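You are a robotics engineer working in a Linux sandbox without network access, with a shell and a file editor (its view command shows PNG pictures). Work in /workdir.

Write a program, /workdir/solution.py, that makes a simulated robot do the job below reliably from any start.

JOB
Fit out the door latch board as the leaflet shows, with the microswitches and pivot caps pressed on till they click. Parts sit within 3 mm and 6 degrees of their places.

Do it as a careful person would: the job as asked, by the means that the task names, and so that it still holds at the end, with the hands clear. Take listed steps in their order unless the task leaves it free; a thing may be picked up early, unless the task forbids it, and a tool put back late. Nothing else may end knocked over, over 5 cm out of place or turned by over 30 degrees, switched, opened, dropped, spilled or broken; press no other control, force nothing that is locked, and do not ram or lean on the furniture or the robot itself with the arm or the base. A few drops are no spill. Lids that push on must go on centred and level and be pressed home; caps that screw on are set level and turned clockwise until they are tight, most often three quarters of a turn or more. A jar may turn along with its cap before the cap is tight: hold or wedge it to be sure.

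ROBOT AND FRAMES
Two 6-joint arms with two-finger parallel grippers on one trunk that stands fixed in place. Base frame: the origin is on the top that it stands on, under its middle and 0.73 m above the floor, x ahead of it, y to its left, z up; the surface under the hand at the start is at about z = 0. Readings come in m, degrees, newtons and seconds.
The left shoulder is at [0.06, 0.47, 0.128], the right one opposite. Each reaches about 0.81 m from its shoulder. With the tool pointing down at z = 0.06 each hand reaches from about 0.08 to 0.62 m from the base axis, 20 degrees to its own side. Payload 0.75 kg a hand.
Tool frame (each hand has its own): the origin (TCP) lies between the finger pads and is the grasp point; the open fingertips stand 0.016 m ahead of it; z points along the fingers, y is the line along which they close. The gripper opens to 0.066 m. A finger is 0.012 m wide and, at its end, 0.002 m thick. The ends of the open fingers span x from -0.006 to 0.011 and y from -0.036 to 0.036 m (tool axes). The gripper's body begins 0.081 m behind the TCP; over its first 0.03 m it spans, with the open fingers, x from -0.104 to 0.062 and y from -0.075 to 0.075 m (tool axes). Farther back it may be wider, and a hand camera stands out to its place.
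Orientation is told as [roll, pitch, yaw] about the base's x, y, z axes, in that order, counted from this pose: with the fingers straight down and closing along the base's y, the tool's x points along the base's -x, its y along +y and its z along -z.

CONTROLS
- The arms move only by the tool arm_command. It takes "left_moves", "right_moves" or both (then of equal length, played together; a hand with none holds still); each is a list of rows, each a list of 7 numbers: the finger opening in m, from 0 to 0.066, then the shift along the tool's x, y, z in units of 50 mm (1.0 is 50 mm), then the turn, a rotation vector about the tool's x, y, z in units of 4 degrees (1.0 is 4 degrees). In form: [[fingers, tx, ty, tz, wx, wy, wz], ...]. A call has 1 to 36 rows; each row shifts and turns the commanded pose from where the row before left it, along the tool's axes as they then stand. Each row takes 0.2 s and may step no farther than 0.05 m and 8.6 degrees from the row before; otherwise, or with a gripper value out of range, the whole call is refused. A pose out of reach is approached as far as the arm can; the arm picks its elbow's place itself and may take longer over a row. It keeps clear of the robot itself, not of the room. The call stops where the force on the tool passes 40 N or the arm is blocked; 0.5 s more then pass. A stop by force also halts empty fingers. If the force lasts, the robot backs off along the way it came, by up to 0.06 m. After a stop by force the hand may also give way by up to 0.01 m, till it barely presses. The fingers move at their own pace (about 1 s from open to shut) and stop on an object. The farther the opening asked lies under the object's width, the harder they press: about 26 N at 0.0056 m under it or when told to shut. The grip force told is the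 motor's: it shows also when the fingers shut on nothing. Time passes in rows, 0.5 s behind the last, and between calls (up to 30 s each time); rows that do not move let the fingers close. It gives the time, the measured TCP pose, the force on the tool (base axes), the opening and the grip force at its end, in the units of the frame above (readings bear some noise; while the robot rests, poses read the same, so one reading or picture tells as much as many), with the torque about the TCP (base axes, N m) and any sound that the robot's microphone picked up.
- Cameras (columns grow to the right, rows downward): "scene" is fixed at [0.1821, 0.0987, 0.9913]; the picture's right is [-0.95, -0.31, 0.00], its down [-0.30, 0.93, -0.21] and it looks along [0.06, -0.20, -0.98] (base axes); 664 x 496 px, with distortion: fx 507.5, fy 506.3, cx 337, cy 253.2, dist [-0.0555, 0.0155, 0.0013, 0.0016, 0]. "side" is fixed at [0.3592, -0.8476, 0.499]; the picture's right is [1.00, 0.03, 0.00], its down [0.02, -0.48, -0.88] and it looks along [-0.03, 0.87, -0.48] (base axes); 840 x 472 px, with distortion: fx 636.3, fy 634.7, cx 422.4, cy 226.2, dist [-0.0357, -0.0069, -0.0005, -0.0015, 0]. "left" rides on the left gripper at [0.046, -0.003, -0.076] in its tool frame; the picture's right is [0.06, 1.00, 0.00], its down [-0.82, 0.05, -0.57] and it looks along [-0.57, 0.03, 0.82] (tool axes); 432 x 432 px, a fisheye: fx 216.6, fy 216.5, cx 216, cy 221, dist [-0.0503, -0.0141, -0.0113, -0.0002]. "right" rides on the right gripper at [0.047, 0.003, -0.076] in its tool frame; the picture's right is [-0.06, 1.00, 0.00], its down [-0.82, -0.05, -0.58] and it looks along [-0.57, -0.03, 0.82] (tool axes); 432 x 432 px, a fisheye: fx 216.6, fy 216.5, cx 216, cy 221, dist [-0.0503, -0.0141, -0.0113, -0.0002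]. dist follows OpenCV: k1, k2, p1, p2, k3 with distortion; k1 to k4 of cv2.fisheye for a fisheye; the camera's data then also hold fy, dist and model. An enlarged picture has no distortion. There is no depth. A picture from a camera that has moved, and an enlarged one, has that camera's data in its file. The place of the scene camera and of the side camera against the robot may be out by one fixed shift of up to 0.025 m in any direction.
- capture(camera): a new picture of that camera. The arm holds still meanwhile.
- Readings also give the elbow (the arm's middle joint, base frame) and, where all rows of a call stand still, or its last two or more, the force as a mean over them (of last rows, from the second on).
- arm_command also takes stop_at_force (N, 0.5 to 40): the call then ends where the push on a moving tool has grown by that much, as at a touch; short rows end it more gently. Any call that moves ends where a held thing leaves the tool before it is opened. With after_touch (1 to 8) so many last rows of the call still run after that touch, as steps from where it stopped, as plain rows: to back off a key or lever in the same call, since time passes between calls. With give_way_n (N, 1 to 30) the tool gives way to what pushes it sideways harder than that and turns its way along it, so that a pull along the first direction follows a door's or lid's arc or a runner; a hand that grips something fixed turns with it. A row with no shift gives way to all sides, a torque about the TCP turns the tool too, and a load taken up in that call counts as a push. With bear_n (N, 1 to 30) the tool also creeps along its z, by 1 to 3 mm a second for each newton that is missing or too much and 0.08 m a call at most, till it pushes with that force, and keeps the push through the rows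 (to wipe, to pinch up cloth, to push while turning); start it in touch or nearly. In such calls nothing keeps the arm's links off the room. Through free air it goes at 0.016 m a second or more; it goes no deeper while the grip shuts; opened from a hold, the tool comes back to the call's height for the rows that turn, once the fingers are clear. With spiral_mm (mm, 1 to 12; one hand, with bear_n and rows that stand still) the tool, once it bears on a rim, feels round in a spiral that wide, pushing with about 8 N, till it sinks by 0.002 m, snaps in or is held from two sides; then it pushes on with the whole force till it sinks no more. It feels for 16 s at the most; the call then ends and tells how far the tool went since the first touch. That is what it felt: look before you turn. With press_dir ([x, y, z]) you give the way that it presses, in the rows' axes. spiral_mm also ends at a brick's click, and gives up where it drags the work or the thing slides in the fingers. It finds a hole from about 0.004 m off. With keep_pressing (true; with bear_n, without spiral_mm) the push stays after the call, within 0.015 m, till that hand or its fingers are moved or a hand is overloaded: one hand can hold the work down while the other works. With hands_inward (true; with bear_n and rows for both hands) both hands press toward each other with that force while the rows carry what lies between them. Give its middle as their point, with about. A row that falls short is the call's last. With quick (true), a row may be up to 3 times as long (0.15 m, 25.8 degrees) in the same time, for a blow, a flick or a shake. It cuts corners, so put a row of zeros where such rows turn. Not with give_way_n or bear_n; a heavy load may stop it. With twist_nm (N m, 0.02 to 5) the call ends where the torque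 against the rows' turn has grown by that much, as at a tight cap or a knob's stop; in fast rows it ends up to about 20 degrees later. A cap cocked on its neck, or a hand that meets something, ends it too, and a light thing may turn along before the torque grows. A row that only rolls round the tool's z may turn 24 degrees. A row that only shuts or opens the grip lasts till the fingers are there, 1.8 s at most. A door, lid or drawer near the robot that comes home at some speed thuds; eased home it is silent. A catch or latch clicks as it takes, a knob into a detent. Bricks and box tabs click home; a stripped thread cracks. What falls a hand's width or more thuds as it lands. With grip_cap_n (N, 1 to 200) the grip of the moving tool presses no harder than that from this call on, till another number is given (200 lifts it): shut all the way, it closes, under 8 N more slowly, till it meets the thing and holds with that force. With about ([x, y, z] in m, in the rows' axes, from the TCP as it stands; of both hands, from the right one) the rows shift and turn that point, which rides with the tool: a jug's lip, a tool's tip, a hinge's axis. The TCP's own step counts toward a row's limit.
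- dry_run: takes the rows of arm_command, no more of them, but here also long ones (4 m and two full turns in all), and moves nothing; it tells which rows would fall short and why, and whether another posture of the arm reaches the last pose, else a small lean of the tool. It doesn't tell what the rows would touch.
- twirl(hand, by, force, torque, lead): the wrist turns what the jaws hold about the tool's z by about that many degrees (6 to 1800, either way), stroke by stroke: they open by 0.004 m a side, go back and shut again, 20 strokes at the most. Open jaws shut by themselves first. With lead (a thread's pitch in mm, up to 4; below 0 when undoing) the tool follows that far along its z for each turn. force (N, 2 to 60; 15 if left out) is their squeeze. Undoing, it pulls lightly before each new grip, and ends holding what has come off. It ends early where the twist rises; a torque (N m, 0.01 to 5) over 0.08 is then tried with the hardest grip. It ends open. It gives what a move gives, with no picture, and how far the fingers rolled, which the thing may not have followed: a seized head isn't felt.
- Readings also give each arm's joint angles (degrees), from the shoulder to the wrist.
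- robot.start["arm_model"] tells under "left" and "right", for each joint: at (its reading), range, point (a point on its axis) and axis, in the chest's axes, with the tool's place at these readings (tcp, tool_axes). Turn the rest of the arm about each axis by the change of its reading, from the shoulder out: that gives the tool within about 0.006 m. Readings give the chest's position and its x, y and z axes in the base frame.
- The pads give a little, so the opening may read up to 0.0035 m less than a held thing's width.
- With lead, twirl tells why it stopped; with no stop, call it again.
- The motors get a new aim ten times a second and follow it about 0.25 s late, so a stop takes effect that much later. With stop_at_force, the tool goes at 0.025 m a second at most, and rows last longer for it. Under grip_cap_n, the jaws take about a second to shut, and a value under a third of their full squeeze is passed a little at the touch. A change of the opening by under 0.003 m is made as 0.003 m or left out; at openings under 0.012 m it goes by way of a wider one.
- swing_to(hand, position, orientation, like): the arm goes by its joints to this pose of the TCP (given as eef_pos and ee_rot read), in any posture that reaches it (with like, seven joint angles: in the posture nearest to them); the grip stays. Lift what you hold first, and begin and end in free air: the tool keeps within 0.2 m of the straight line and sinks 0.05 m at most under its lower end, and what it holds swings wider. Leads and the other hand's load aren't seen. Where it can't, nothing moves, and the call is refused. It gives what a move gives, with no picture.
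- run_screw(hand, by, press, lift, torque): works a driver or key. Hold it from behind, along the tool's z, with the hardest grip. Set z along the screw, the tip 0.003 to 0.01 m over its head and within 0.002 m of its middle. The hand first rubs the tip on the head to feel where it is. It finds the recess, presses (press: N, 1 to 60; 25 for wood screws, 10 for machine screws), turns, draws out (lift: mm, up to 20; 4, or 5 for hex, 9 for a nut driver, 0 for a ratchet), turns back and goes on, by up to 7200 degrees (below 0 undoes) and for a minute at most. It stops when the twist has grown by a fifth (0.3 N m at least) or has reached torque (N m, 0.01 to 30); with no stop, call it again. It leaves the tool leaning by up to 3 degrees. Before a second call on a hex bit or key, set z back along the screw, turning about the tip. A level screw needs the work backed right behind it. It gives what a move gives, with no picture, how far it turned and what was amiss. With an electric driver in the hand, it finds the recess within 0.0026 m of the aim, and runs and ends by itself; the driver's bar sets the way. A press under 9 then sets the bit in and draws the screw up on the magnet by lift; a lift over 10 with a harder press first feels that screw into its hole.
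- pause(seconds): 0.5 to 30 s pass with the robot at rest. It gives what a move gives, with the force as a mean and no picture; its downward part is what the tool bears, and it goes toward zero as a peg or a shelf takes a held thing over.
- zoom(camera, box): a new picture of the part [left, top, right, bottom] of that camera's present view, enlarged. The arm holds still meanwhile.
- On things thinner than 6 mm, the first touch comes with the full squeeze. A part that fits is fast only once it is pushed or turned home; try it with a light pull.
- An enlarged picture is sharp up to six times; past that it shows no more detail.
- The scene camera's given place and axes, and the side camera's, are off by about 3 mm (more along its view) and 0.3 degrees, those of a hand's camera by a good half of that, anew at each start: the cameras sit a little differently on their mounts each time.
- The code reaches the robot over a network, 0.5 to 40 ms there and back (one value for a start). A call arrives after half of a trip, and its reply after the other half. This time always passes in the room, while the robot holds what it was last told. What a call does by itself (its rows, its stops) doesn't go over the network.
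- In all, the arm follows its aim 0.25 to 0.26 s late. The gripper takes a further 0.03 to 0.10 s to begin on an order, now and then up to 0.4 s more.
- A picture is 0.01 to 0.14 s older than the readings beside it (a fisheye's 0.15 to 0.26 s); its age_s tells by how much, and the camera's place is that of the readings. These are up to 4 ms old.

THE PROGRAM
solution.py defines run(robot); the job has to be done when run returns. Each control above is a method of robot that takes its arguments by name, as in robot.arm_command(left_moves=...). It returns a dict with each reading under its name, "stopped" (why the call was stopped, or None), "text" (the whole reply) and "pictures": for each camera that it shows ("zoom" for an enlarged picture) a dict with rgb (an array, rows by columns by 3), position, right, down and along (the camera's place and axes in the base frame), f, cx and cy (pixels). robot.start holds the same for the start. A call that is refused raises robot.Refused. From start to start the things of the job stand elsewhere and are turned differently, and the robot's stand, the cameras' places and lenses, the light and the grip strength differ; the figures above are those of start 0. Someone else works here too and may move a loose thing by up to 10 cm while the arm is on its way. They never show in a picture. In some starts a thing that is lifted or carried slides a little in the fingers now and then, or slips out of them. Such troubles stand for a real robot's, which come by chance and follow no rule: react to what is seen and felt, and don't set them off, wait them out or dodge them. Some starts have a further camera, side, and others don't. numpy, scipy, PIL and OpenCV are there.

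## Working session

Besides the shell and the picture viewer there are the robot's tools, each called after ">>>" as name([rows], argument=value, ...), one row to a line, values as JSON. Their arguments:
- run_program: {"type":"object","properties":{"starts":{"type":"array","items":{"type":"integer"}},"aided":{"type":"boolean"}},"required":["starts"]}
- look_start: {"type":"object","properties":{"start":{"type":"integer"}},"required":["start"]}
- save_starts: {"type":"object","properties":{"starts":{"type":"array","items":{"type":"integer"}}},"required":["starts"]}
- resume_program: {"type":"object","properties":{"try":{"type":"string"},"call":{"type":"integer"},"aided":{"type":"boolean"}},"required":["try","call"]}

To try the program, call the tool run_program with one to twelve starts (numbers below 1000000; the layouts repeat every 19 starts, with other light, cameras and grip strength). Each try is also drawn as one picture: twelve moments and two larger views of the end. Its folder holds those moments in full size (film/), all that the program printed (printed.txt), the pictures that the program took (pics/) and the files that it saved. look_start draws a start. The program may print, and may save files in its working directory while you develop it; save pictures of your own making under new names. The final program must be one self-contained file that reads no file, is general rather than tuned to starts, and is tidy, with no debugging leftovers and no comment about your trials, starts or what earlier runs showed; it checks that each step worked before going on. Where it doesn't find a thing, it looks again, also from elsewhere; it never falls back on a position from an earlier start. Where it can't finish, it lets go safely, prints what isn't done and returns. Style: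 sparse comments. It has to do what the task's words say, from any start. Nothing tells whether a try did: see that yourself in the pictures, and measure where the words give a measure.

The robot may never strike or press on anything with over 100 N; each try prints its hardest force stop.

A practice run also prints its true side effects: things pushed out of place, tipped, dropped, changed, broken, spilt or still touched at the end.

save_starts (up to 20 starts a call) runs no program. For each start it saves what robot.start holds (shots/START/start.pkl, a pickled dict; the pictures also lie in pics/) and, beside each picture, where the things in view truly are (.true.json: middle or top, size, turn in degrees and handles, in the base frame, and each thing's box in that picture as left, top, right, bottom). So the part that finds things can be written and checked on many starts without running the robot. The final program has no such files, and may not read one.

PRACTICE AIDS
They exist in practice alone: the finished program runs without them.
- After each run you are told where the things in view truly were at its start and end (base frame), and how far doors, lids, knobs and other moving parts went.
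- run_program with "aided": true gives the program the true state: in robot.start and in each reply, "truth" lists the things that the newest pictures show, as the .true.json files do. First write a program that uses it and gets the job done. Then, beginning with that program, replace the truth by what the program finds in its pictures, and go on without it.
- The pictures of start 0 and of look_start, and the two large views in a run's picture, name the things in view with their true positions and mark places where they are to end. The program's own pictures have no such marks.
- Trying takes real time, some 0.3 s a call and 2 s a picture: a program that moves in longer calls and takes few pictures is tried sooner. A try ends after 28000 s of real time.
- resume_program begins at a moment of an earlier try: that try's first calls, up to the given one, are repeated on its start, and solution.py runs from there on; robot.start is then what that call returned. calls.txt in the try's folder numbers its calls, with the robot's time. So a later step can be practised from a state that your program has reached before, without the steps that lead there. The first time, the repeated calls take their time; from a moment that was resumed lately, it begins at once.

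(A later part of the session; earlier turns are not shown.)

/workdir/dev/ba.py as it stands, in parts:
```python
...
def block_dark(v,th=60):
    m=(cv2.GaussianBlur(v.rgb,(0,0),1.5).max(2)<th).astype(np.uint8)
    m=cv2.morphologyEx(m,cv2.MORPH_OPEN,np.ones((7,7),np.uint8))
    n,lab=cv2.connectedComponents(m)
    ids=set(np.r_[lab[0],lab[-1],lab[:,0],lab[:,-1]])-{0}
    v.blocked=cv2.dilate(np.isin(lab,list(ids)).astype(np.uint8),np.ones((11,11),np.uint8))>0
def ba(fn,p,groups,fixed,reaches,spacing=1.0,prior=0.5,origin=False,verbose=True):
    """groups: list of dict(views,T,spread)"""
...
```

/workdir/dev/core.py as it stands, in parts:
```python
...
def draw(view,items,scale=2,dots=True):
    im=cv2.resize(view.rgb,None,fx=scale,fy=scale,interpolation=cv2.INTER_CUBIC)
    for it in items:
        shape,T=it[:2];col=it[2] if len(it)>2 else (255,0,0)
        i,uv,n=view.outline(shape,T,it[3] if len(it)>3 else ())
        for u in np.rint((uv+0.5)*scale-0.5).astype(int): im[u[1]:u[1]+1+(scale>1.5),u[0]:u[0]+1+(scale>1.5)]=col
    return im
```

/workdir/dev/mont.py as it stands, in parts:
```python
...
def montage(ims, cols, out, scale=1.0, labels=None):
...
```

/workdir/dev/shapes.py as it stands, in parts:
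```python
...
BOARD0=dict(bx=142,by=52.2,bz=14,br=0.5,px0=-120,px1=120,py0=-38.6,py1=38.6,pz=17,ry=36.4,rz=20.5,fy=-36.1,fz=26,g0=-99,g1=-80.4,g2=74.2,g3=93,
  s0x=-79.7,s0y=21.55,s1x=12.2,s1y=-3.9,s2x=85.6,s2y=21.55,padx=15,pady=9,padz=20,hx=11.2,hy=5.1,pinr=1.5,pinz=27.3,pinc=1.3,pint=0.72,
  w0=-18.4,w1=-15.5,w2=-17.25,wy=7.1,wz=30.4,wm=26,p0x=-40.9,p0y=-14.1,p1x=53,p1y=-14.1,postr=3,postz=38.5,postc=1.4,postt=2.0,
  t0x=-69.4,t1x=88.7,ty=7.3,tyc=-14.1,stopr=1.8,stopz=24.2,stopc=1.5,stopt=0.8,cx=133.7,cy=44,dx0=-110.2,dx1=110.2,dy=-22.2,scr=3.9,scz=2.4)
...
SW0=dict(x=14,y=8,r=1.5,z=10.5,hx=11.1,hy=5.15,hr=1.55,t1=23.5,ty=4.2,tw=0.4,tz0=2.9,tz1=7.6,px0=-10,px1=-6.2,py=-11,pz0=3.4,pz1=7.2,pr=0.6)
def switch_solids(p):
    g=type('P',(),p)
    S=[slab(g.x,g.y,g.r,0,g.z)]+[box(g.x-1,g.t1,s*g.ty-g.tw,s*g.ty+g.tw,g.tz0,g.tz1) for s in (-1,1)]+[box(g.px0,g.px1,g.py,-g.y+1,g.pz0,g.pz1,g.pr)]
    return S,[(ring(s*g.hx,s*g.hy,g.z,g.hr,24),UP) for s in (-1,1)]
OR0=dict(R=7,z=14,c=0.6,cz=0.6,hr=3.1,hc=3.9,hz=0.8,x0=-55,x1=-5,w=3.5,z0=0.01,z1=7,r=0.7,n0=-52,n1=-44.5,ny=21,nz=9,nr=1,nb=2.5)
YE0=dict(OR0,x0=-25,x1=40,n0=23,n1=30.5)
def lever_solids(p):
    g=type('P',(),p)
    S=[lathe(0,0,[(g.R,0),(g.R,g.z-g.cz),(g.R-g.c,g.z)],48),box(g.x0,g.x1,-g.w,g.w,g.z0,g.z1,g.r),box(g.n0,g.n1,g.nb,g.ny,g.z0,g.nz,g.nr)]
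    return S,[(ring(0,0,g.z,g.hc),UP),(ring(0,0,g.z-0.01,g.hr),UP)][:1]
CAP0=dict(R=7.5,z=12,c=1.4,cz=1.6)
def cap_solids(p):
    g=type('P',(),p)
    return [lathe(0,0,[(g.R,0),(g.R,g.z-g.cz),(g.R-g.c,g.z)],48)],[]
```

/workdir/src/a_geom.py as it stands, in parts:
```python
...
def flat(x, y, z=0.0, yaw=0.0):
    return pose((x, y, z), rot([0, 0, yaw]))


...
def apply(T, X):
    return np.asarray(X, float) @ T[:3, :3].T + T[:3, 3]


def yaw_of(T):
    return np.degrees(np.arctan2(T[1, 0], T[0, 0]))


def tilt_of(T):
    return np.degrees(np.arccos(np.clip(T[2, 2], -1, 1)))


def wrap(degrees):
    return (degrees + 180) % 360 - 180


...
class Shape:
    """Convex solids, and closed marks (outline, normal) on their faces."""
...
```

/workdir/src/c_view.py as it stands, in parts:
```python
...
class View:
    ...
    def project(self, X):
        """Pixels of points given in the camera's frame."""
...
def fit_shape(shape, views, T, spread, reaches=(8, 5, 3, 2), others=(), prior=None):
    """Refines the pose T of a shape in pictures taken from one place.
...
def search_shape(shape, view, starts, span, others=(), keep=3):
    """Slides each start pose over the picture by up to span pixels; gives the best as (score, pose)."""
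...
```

```bash
cd /workdir; cat > dev/t5.py <<'EOF'
from ba import *
np.set_printoptions(suppress=True,linewidth=200)
V=pickle.load(open('dev/bviews.pkl','rb'));G=[]
for st in (0,3,9,13,14,17):
    D=pickle.load(open(f'runs/007_start{st}/D.pkl','rb'))['D']
    for n,((s,I),T) in enumerate(V.items()):
        if s==st and (len(I)==4 or n%3==0):
            vs=[View(D[i]['pic']) for i in I]
            if len(I)==2:
                for v in vs: block_dark(v)
            G.append(dict(views=vs,T=T))
print(len(G))
p=ba(board_solids,BOARD0,G,['bx','scz'],[4]*4+[3]*6,spacing=1.3,origin=True)
print(G[5]['views'][0].c)
pickle.dump(p,open('dev/board2.pkl','wb'))
EOF
cat > dev/t6.py <<'EOF'
from ba import *
np.set_printoptions(suppress=True,linewidth=200)
SH={'switch':Shape(*switch_solids(SW0),spacing=.7),'orange':Shape(*lever_solids(OR0),spacing=.7),'yellow':Shape(*lever_solids(YE0),spacing=.7),'cap':Shape(*cap_solids(CAP0),spacing=.5)}
def kind(n): return 'switch' if 'switch' in n else 'cap' if 'cap' in n else n.split()[0]
out={}
for st in (0,3,9,13,14,17):
    D=pickle.load(open(f'runs/007_start{st}/D.pkl','rb'))['D']
    for i,d in enumerate(D):
        if d.get('truth'):
            t=d['truth'];k=kind(t['name']);S=SH[k];v=View(d['pic'])
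            if d['q'] is not None and k!='cap': block_dark(v,45)
            c=1000*np.array(t['centre']);starts=[]
            for y in ([0] if k=='cap' else [t['yaw']+a+b for a in(0,90,180,270) for b in (-4,0,4)]):
                starts.append(inv(v.T)@flat(c[0],c[1],0,y)@flat(*(-S.centre[:2])))
            c=search_shape(S,v,starts,130)
            if not c: continue
            sp=[10,10,10,3,3,5] if d['q'] is not None else [20,20,20,.3,.3,5]
            f=max((fit_shape(S,[v],x[1],sp,(16,12,8,5,3,2)) for x in c),key=lambda f:f.quality)
            W=v.T@f.T
            out[st,i]=(k,f.T,f.quality)
            print(st,i,d['side'],t['name'],round(f.quality,2),(apply(W,S.centre)-1000*np.array(t['centre'])).round(1),round(wrap(yaw_of(W)-t['yaw']),1),round(tilt_of(W),1))
pickle.dump(out,open('dev/pviews.pkl','wb'))
EOF
export OMP_NUM_THREADS=1; (time python3 dev/t5.py > /tmp/o5 2>&1 &) ; python3 dev/t6.py > /tmp/o6; head -60 /tmp/o6; sleep 20; cat /tmp/o5
```

```text
0 1 scene orange latch lever 0.49 [ -5.5 -12.9  -2.7] 0.3 0.6
0 2 scene yellow latch lever 0.4 [ -7.5 -10.4   5.3] -0.7 0.7
0 3 scene grey microswitch 0.41 [ -6.5 -10.2  -2. ] 0.5 0.7
0 4 scene red microswitch 0.55 [ -7.5 -11.2   6.4] 89.5 0.7
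0 5 scene blue microswitch 0.61 [ -7.7 -10.3  16.4] 0.4 0.6
0 6 scene pivot cap 0.95 [ -3.5 -11.5  -4.7] 13.6 0.6
0 7 scene pivot cap 0.95 [ -7.2 -16.6  -8.2] -98.5 0.7
0 13 side orange latch lever 0.55 [-7.4 -0.7 -5.6] -0.4 0.5
0 14 side yellow latch lever 0.49 [-11.4   2.5  -5.7] 0.0 0.3
0 15 side grey microswitch 0.51 [ -7.2 -18.2   4.7] -0.9 0.3
0 16 side red microswitch 0.47 [ -9.  -13.    2.2] 89.5 0.5
0 17 side blue microswitch 0.52 [ -7.9 -20.8   5.9] 0.3 0.3
0 18 side pivot cap 0.9 [-5.1  6.3 -8.1] 14.0 0.3
0 19 side pivot cap 0.85 [-10.2  -6.9  -2. ] -96.8 0.6
0 69 left yellow latch lever 0.46 [ -1.  -14.3  -4.4] 2.0 3.3
0 71 left yellow latch lever 0.6 [ -3.9 -15.4   9.2] 0.4 2.6
0 73 left grey microswitch 0.59 [  2.2 -11.4   3.7] 0.8 4.7
0 75 left grey microswitch 0.47 [  1.8 -10.4   1.9] 0.4 5.3
0 77 left blue microswitch 0.45 [ 5.4 -9.1 10.4] 3.4 2.2
0 79 left blue microswitch 0.57 [ 4.2 -5.6  8.1] 1.2 2.2
0 125 right yellow latch lever 0.48 [-7.7  9.9  6.1] -2.4 6.5
0 127 right yellow latch lever 0.56 [-7.8  8.7  1.1] -1.7 3.2
0 129 right red microswitch 0.44 [-7.6  9.1 -2.2] 88.8 4.8
0 131 right red microswitch 0.58 [-4.6  3.   9. ] 87.5 2.8
3 1 scene orange latch lever 0.46 [ 14.  -15.3   4.3] 0.5 1.1
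3 2 scene yellow latch lever 0.52 [  5.4 -17.3  19.8] 0.1 0.9
3 3 scene grey microswitch 0.46 [ 13.7 -15.6   2.6] -2.5 1.0
3 4 scene red microswitch 0.5 [ 11.5 -14.5   9.3] 89.7 1.1
3 5 scene blue microswitch 0.6 [ 14.6 -13.8  -3.5] 0.2 1.2
3 6 scene pivot cap 0.95 [ 13.  -16.2   2.7] -16.3 1.1
3 7 scene pivot cap 0.88 [ 19.3 -18.4  -3.4] -159.2 1.0
3 13 side orange latch lever 0.6 [  9.3 -23.2   2.4] 0.1 0.8
3 14 side yellow latch lever 0.57 [  6.8 -16.3   5.6] 0.1 0.9
3 15 side grey microswitch 0.62 [-7.4 19.8 34.2] -0.1 1.2
3 16 side red microswitch 0.65 [-7.  21.3 23.6] 89.3 0.8
3 17 side blue microswitch 0.55 [ 3.1  8.1 25.3] -179.4 1.2
3 18 side pivot cap 0.18 [31.4  3.6 10.3] -14.3 1.2
3 19 side pivot cap 0.91 [ 14.  -35.8  -1.9] -158.8 0.5
3 69 left grey microswitch 0.54 [-1.3  3.6  5.9] 0.1 0.9
3 71 left grey microswitch 0.47 [0.2 2.  4.6] 0.9 2.4
3 73 left blue microswitch 0.66 [2.4 6.  4.7] 0.5 2.3
3 75 left blue microswitch 0.58 [5.4 3.4 4. ] 0.8 1.4
3 77 left pivot cap 0.9 [ 0.7  2.6 -4.9] -16.3 1.0
3 79 left pivot cap 0.86 [ 3.4  4.  -5. ] -15.5 2.0
3 125 right blue microswitch 0.49 [-2.   9.   6.6] 4.9 5.6
3 127 right blue microswitch 0.58 [7.5 9.8 7.4] 5.3 4.0
3 129 right pivot cap 0.9 [ 0.7  9.1 -2.9] -15.3 4.7
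3 131 right pivot cap 0.93 [ 0.4 10.3 -2.2] -14.7 5.0
9 1 scene orange latch lever 0.47 [  1.6 -14.1   6.8] -0.9 0.9
9 2 scene yellow latch lever 0.45 [  4.7 -12.9   9.7] 0.2 0.5
9 3 scene grey microswitch 0.51 [  7.  -12.5  33.2] 0.1 0.8
9 4 scene red microswitch 0.5 [  6.  -13.4  21.3] 89.7 1.0
9 5 scene blue microswitch 0.53 [ 3.2 -6.6 -7.4] -0.1 0.5
9 6 scene pivot cap 0.92 [  0.5 -11.2  -1.4] -45.8 0.5
9 7 scene pivot cap 0.92 [  0.5 -14.1   0. ] -120.0 0.8
9 13 side orange latch lever 0.55 [  6.2 -10.7   3.1] -0.1 0.5
9 14 side yellow latch lever 0.59 [ 7.9 -5.3  0.6] -0.7 0.3
9 15 side grey microswitch 0.55 [ -8.  -34.4  12.6] 1.1 0.2
9 16 side red microswitch 0.66 [-20.4 -44.9  21.4] 90.1 0.4
9 17 side blue microswitch 0.66 [ -1.4 -34.7   8.9] -3.5 0.2
```

```bash
cd /workdir; cat > dev/t7.py <<'EOF'
from ba import *
np.set_printoptions(suppress=True,linewidth=200)
PV=pickle.load(open('dev/pviews.pkl','rb'))
G={k:[] for k in('switch','orange','yellow','cap')}
for st in (0,3,9,13,14,17):
    D=pickle.load(open(f'runs/007_start{st}/D.pkl','rb'))['D']
    for (s,i),(k,T,q) in PV.items():
        if s==st and q>0.42 and D[i]['side']!='scene':
            v=View(D[i]['pic'])
            if D[i]['q'] is not None and k!='cap': block_dark(v,45)
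            W=v.T@T;t=D[i]['truth']
            if k=='switch' and abs(wrap(yaw_of(W)-t['yaw']-90*('red' in t['name'])))>20: continue
            if k=='cap' and q<0.8: continue
            G[k].append(dict(views=[v],T=T,spread=[5,5,5,1,1,1] if D[i]['q'] is not None else [10,10,10,.05,.05,.5]))
            if D[i]['q'] is None: G[k][-1]['T']=inv(v.T)@flat(*W[:3,3],yaw_of(W))
out={}
for k,fn,p,fx in (('switch',switch_solids,SW0,['hx']),('orange',lever_solids,OR0,['R','x1','hr','hz','nb','z0']),('yellow',lever_solids,YE0,['R','hr','hz','nb','z0']),('cap',cap_solids,CAP0,['R'])):
    print(k,len(G[k]))
    p=ba(fn,p,G[k],fx,[12]*4+[8]*4+[5]*4+[3]*6,spacing=0.6,verbose=False);out[k]=p
    S=Shape(*fn(p),spacing=.5)
    gs=[g for g in G[k] if g['views'][0].w==432][::5][:3]+[g for g in G[k] if g['views'][0].w!=432][:1]
    ims=[]
    for g in gs:
        v=g['views'][0];im=draw(v,[(S,g['T'])],2);u=(2*v.project(apply(g['T'],S.centre))[0]).astype(int);h=260
        u=np.clip(u,h,np.array(im.shape[1::-1])-h);ims.append(im[u[1]-h:u[1]+h,u[0]-h:u[0]+h])
    out['im'+k]=ims
montage(sum([out.pop('im'+k) for k in G],[]),4,'v/a.png',scale=0.9)
pickle.dump(out,open('dev/parts1.pkl','wb'))
EOF
export OMP_NUM_THREADS=1; python3 dev/t7.py; cat /tmp/o5
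```

```text
switch 46
x=15.19(0.02) y=9.13(0.01) r=1.77(0.04) z=11.04(0.03) hy=5.05(0.02) hr=1.76(0.01) t1=25.14(0.04) ty=5.03(0.01) tw=0.41(0.01) tz0=2.39(0.04) tz1=8.48(0.03) px0=-10.06(0.04) px1=-6.10(0.04) py=-12.10(0.04) pz0=3.46(0.08) pz1=7.62(0.09) pr=0.69(0.09)
orange 14
z=13.02(0.07) c=-0.34(0.03) cz=0.53(0.50) hc=3.14(0.03) x0=-52.79(0.17) w=3.83(0.03) z1=6.84(0.09) r=0.81(0.10) n0=-48.96(0.15) n1=-41.06(0.13) ny=19.39(0.08) nz=9.73(0.09) nr=1.49(0.08)
yellow 18
z=12.67(0.06) c=-0.31(0.03) cz=0.48(0.50) hc=3.12(0.03) x0=-24.15(0.10) x1=38.65(0.14) w=3.72(0.03) z1=6.38(0.07) r=0.56(0.08) n0=20.74(0.09) n1=28.59(0.11) ny=19.49(0.10) nz=8.42(0.10) nr=0.72(0.10)
cap 29
z=11.85(0.05) c=1.43(0.01) cz=1.64(0.03)
98
4 0.706 0.476 0.709 [-0.351 -0.257]
4 0.741 0.445 0.379 [-0.19 -0.16]
4 0.763 0.435 0.185 [-0.092 -0.088]
4 0.775 0.433 0.148 [-0.051 -0.04 ]
3 0.786 0.43 0.153 [-0.022 -0.02 ]
3 0.787 0.425 0.101 [-0.011 -0.007]
3 0.784 0.423 0.109 [-0.006 -0.001]
3 0.788 0.42 0.263 [-0.003  0.   ]
3 0.786 0.419 0.088 [-0.002  0.001]
3 0.785 0.419 0.047 [-0.001 -0.   ]
by=52.18(0.01) bz=14.58(0.04) br=1.31(0.05) px0=-120.02(0.02) px1=120.07(0.02) py0=-38.65(0.01) py1=38.77(0.01) pz=17.78(0.03) ry=37.00(0.01) rz=21.05(0.04) fy=-36.32(0.01) fz=27.39(0.03) g0=-99.23(0.05) g1=-80.34(0.05) g2=74.21(0.05) g3=92.99(0.05) s0x=-79.57(0.02) s0y=21.49(0.02) s1x=12.24(0.02) s1y=-4.03(0.02) s2x=85.69(0.02) s2y=21.49(0.02) padx=15.00(0.01) pady=8.93(0.01) padz=21.11(0.04) hx=11.24(0.01) hy=5.09(0.01) pinr=1.47(0.01) pinz=28.52(0.06) pinc=1.44(0.12) pint=0.69(0.02) w0=-18.42(0.02) w1=-15.77(0.02) w2=-17.24(0.02) wy=7.15(0.01) wz=31.61(0.04) wm=27.57(0.16) p0x=-40.82(0.03) p0y=-14.23(0.02) p1x=53.02(0.03) p1y=-14.22(0.02) postr=2.98(0.01) postz=39.83(0.06) postc=1.02(0.08) postt=2.03(0.02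) t0x=-69.39(0.03) t1x=88.75(0.03) ty=7.35(0.01) tyc=-14.24(0.02) stopr=1.80(0.01) stopz=25.39(0.07) stopc=1.77(0.11) stopt=0.76(0.03) cx=133.63(0.02) cy=43.86(0.02) dx0=-110.26(0.04) dx1=110.21(0.04) dy=-22.36(0.02) scr=3.88(0.01)
[215.27090464 220.42803906]
```

View /workdir/v/a.png

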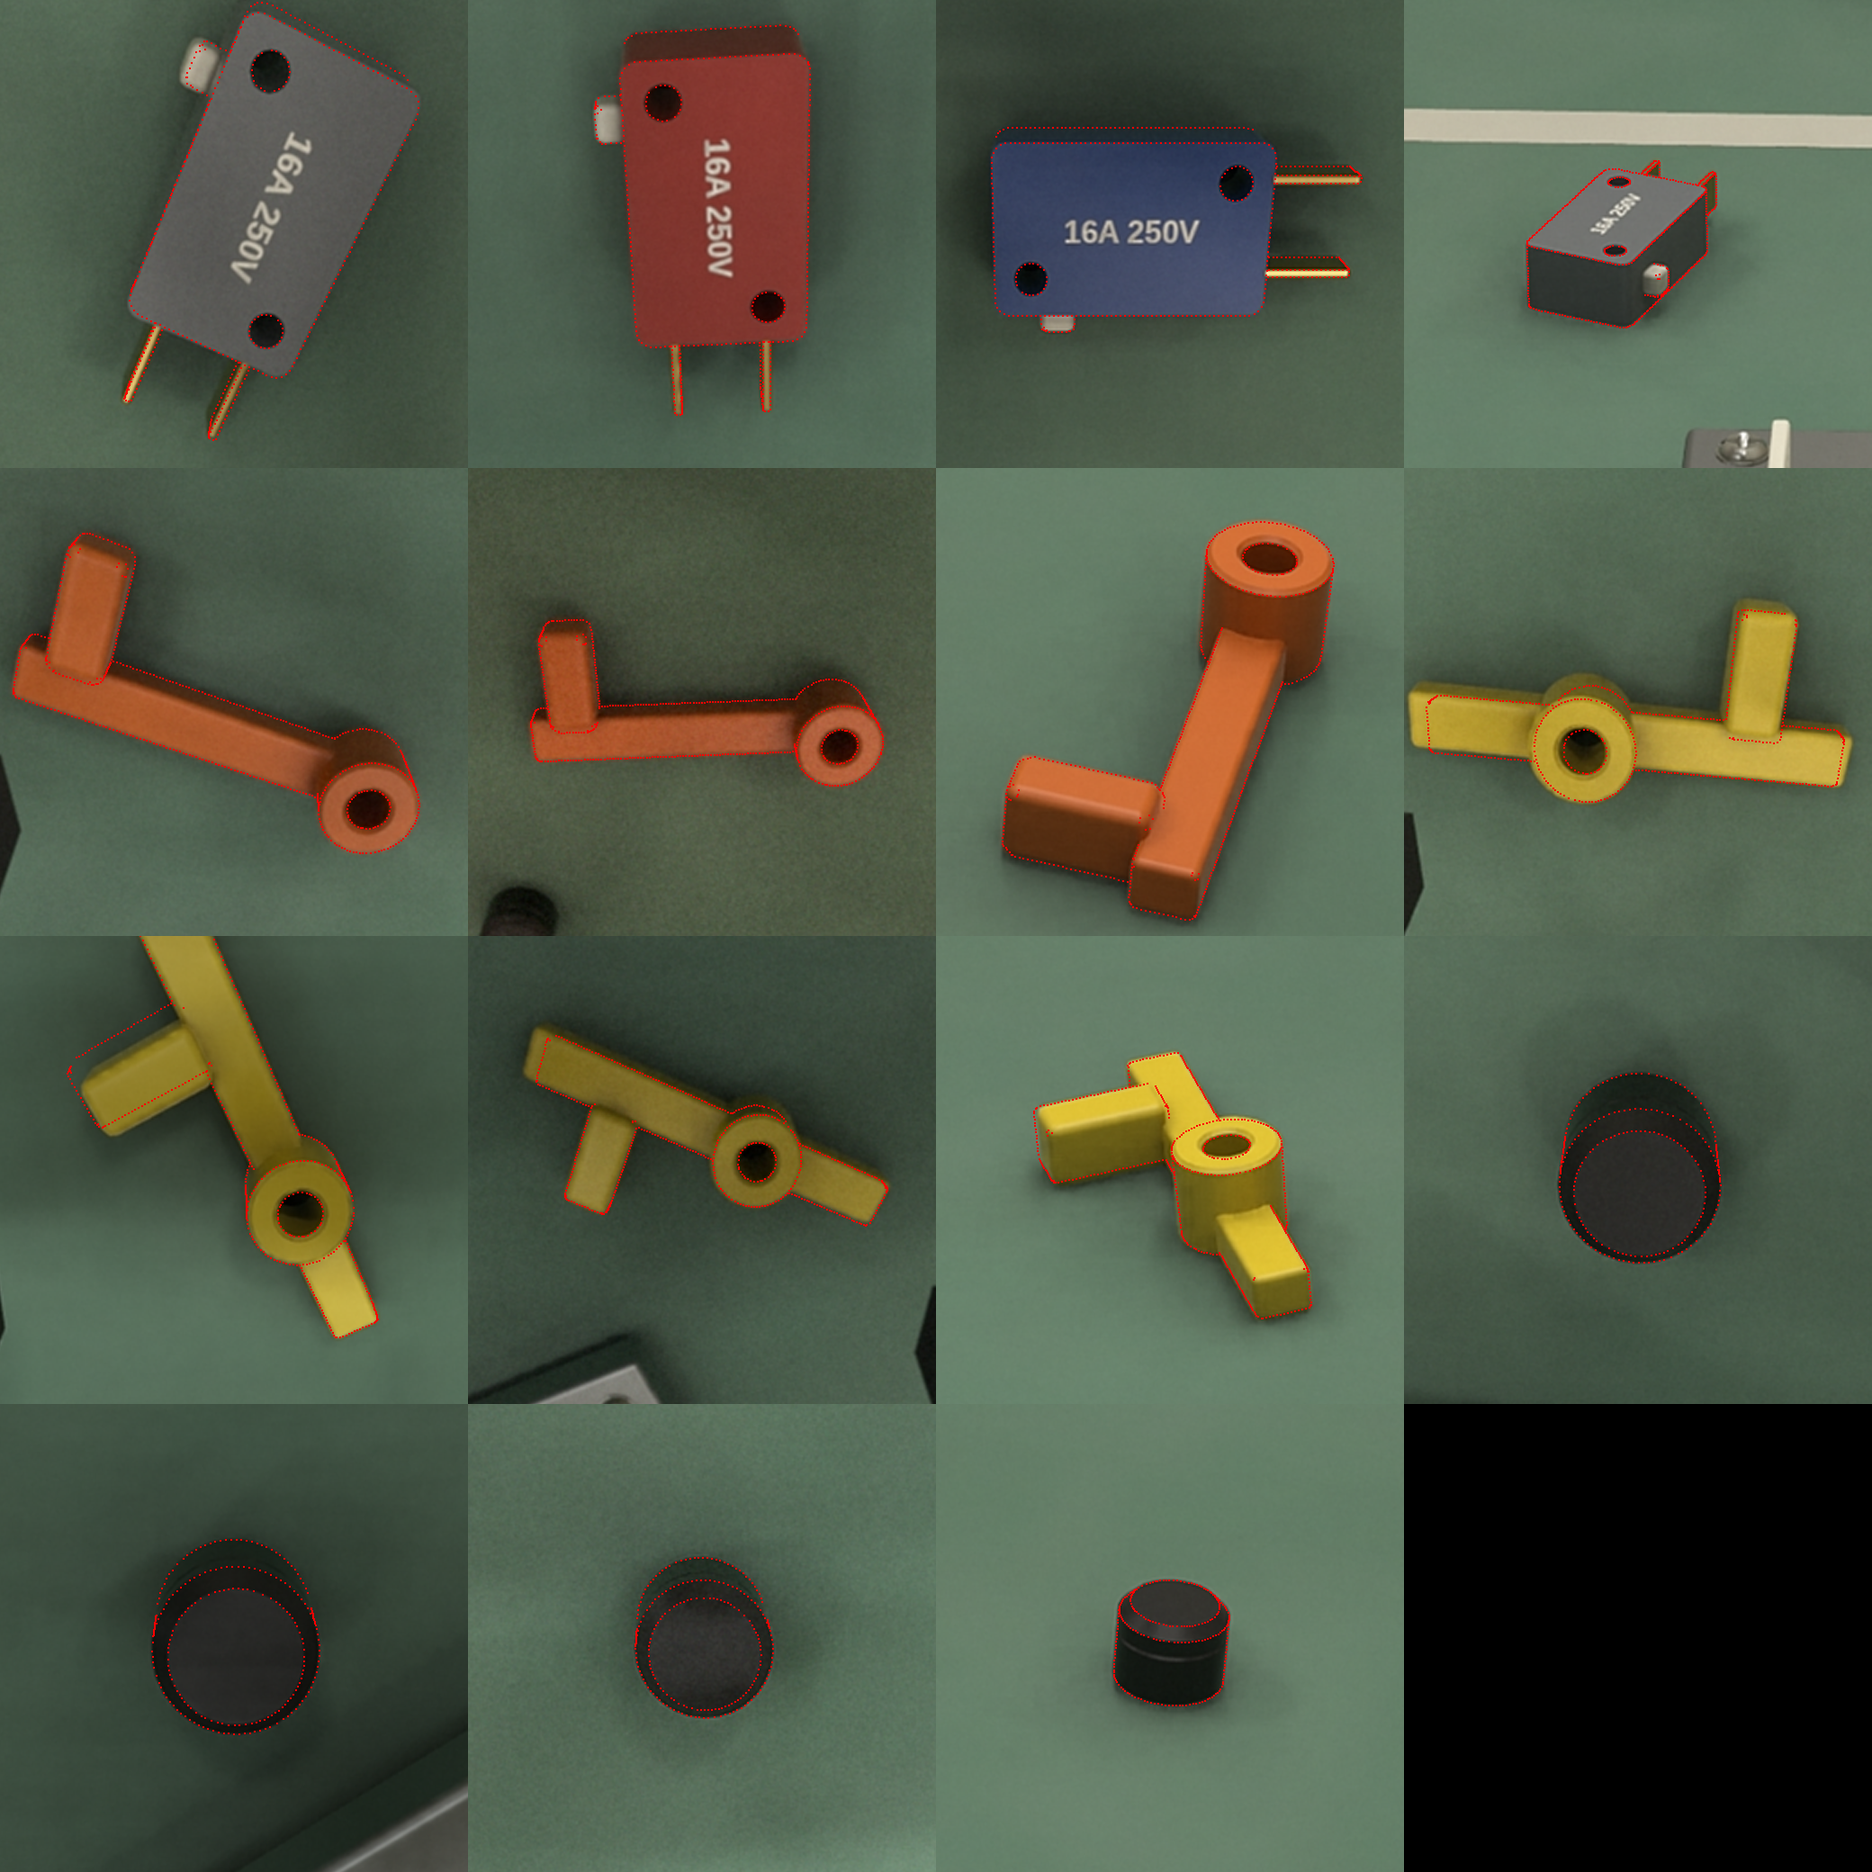

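```bash
cd /workdir; ls -la . src dev runs; cat src/a_geom.py
```

```text
.:
total 40
drwxr-xr-x  9 agent agent 4096 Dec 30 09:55 .
drwxr-xr-x 22 root  root  4096 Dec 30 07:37 ..
drwxr-xr-x  3 agent agent 4096 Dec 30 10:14 dev
drwxr-xr-x  2 agent agent 4096 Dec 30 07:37 pics
drwxr-xr-x 13 agent agent 4096 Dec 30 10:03 runs
drwxr-xr-x 21 agent agent 4096 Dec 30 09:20 shots
-rw-r--r--  1 agent agent 3501 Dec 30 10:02 solution.py
drwxr-xr-x  2 agent agent 4096 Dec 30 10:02 src
drwxr-xr-x  3 agent agent 4096 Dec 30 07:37 start0
drwxr-xr-x  2 agent agent 4096 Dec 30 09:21 v

dev:
total 172
drwxr-xr-x 3 agent agent  4096 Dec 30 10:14 .
drwxr-xr-x 9 agent agent  4096 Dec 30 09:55 ..
drwxr-xr-x 2 agent agent  4096 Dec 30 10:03 __pycache__
-rw-r--r-- 1 agent agent  3326 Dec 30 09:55 arm0.py
-rw-r--r-- 1 agent agent  2430 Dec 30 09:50 ba.py
-rw-r--r-- 1 agent agent  2490 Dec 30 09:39 base0.py
-rw-r--r-- 1 agent agent  5131 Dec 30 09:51 board1.pkl
-rw-r--r-- 1 agent agent  1598 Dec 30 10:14 board2.pkl
-rw-r--r-- 1 agent agent 46242 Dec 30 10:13 bviews.pkl
-rw-r--r-- 1 agent agent   582 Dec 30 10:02 core.py
-rw-r--r-- 1 agent agent   681 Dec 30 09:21 mont.py
-rw-r--r-- 1 agent agent  1364 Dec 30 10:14 parts1.pkl
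-rw-r--r-- 1 agent agent  1174 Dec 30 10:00 plot.py
-rw-r--r-- 1 agent agent 30086 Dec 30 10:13 pviews.pkl
-rw-r--r-- 1 agent agent  7250 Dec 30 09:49 res15.pkl
-rw-r--r-- 1 agent agent  2711 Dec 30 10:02 shapes.py
-rw-r--r-- 1 agent agent  1335 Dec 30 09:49 t1.py
-rw-r--r-- 1 agent agent   849 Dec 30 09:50 t2.py
-rw-r--r-- 1 agent agent  1321 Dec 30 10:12 t3.py
-rw-r--r-- 1 agent agent   723 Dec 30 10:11 t4.py
-rw-r--r-- 1 agent agent   610 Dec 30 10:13 t5.py
-rw-r--r-- 1 agent agent  1391 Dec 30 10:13 t6.py
-rw-r--r-- 1 agent agent  1637 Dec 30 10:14 t7.py

runs:
total 52
drwxr-xr-x 13 agent agent 4096 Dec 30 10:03 .
drwxr-xr-x  9 agent agent 4096 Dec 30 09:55 ..
drwxr-xr-x  4 agent agent 4096 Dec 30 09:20 002_start0
drwxr-xr-x  3 agent agent 4096 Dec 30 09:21 003_start10
drwxr-xr-x  4 agent agent 4096 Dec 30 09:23 004_start15
drwxr-xr-x  4 agent agent 4096 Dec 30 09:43 005_start15
drwxr-xr-x  4 agent agent 4096 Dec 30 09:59 006_start15
drwxr-xr-x  4 agent agent 4096 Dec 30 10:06 007_start0
drwxr-xr-x  4 agent agent 4096 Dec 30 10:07 007_start13
drwxr-xr-x  4 agent agent 4096 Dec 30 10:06 007_start14
drwxr-xr-x  4 agent agent 4096 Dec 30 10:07 007_start17
drwxr-xr-x  4 agent agent 4096 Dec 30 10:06 007_start3
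drwxr-xr-x  4 agent agent 4096 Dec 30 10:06 007_start9

src:
total 28
drwxr-xr-x 2 agent agent 4096 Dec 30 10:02 .
drwxr-xr-x 9 agent agent 4096 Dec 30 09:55 ..
-rw-r--r-- 1 agent agent 5727 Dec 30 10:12 a_geom.py
-rw-r--r-- 1 agent agent 7624 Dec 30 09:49 c_view.py
-rw-r--r-- 1 agent agent 2676 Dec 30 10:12 d_table.py
"""Fits out the door latch board: three microswitches, two latch levers, two pivot caps.

Lengths are in mm. Poses are 4 x 4 matrices. Parts and board are found by fitting their
edges to pictures; every fine move is judged in the hand camera's own frame.
"""
import copy
import itertools

import cv2
import numpy as np
from scipy.optimize import least_squares
from scipy.spatial import ConvexHull
from scipy.spatial.transform import Rotation

norm = np.linalg.norm
UP = np.array([0.0, 0.0, 1.0])


# ---------------------------------------------------------------- poses

def pose(p=(0, 0, 0), R=None):
    T = np.eye(4)
    T[:3, 3] = p
    if R is not None:
        T[:3, :3] = R
    return T


def rot(degrees):
    return Rotation.from_rotvec(np.asarray(degrees, float), degrees=True).as_matrix()


def flat(x, y, z=0.0, yaw=0.0):
    return pose((x, y, z), rot([0, 0, yaw]))


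def inv(T):
    return pose(-T[:3, :3].T @ T[:3, 3], T[:3, :3].T)


def nudge(d):
    return pose(d[:3], rot(d[3:]))


def twist(T):
    return np.r_[T[:3, 3], Rotation.from_matrix(T[:3, :3]).as_rotvec(degrees=True)]


def apply(T, X):
    return np.asarray(X, float) @ T[:3, :3].T + T[:3, 3]


def yaw_of(T):
    return np.degrees(np.arctan2(T[1, 0], T[0, 0]))


def tilt_of(T):
    return np.degrees(np.arccos(np.clip(T[2, 2], -1, 1)))


def wrap(degrees):
    return (degrees + 180) % 360 - 180


def unit(v):
    return v / (norm(v, axis=-1, keepdims=True) + 1e-12)


# ---------------------------------------------------------------- shapes

def box(x0, x1, y0, y1, z0, z1, r=0.0):
    if r == 0:
        return np.array(list(itertools.product((x0, x1), (y0, y1), (z0, z1))), float)
    arc = [(np.cos(a), np.sin(a)) for a in np.radians([0, 22.5, 45, 67.5, 90])]
    octant = np.array([d for c, s in arc[:-1] for d in ((c, s, 0), (0, c, s), (s, 0, c))])
    signs = box(-1, 1, -1, 1, -1, 1)
    core = box(x0 + r, x1 - r, y0 + r, y1 - r, z0 + r, z1 - r)
    return (core[:, None] + r * signs[:, None] * octant).reshape(-1, 3)


def ring(x, y, z, r, n=32):
    a = np.arange(n) * 2 * np.pi / n
    return np.c_[x + r * np.cos(a), y + r * np.sin(a), np.full(n, float(z))]


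def lathe(x, y, profile, n=32):
    return np.vstack([ring(x, y, z, r, n) for r, z in profile])


def slab(hx, hy, r, z0, z1):
    a = np.radians(np.linspace(0, 90, 6))
    corner = np.c_[hx - r + r * np.cos(a), hy - r + r * np.sin(a)]
    outline = np.vstack([corner * s for s in ((1, 1), (-1, 1), (-1, -1), (1, -1))])
    return np.vstack([np.c_[outline, np.full(len(outline), float(z))] for z in (z0, z1)])


class Shape:
    """Convex solids, and closed marks (outline, normal) on their faces."""

    def __init__(self, solids, marks=(), spacing=1.0):
        self.solids = solids
        self.vertices = np.vstack(list(solids) + [m for m, _ in marks])
        self.planes, edges, first = [], [], 0
        for k, V in enumerate(solids):
            hull = ConvexHull(V)
            self.planes.append(np.unique(hull.equations.round(5), axis=0))
            normals = hull.equations[:, :3]
            for a, (corners, neighbours) in enumerate(zip(hull.simplices, hull.neighbors)):
                for c, b in enumerate(neighbours):
                    bend = normals[a] @ normals[b]
                    if a < b and bend < 0.9999:
                        i, j = np.delete(corners, c) + first
                        edges.append((i, j, k, bend < 0.88, *normals[a], *normals[b]))
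            first += len(V)
        for outline, normal in marks:
            n = len(outline)
            edges += [(first + i, first + (i + 1) % n, -1, True, *normal, *normal) for i in range(n)]
            first += n
        edges = np.array(edges, float)
        ends = edges[:, :2].astype(int)
        length = norm(self.vertices[ends[:, 1]] - self.vertices[ends[:, 0]], axis=1)
        count = np.floor(length / spacing + (np.arange(len(ends)) * 0.618) % 1).astype(int)
        which = np.repeat(np.arange(len(ends)), count)
        self.ends = ends[which]
        self.along = np.concatenate([(np.arange(n) + 0.5) / n for n in count if n])[:, None]
        A, B = self.vertices[self.ends[:, 0]], self.vertices[self.ends[:, 1]]
        self.points, self.tangents = A + self.along * (B - A), unit(B - A)
        self.owner, self.sharp = edges[which, 2].astype(int), edges[which, 3] > 0
        self.normals = edges[which, 4:].reshape(-1, 2, 3)
        corners = np.vstack(solids)
        self.centre = (corners.min(0) + corners.max(0)) / 2
        self.radius = norm(corners - self.centre, axis=1).max()

    def hides(self, X, eye, owner=None, grow=-0.02):
        """Which of the points X a solid hides from the eye."""
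        hidden = np.zeros(len(X), bool)
        ray = unit(eye - X)
        for k, (V, planes) in enumerate(zip(self.solids, self.planes)):
            middle = V.mean(0)
            near = norm(np.cross(middle - X, ray), axis=1) < norm(V - middle, axis=1).max() + abs(grow)
            near = np.flatnonzero(near & ~hidden & (True if owner is None else owner != k))
            out = X[near] @ planes[:, :3].T + planes[:, 3] - grow
            rate = ray[near] @ planes[:, :3].T
            t = -out / np.where(np.abs(rate) < 1e-9, 1e-9, rate)
            enter = np.where(rate < 0, t, 0).max(1, initial=0)
            leave = np.where(rate >= 0, t, np.inf).min(1, initial=np.inf)
            hidden[near] = (leave > enter + 0.05) & (enter < norm(eye - X[near], axis=1))
        return hidden

    def visible(self, eye):
        facing = np.einsum('nij,nj->ni', self.normals, eye - self.points) > 0
        i = np.flatnonzero((facing[:, 0] != facing[:, 1]) | (self.sharp & facing[:, 0]))
        return i[~self.hides(self.points[i], eye, self.owner[i])]
```

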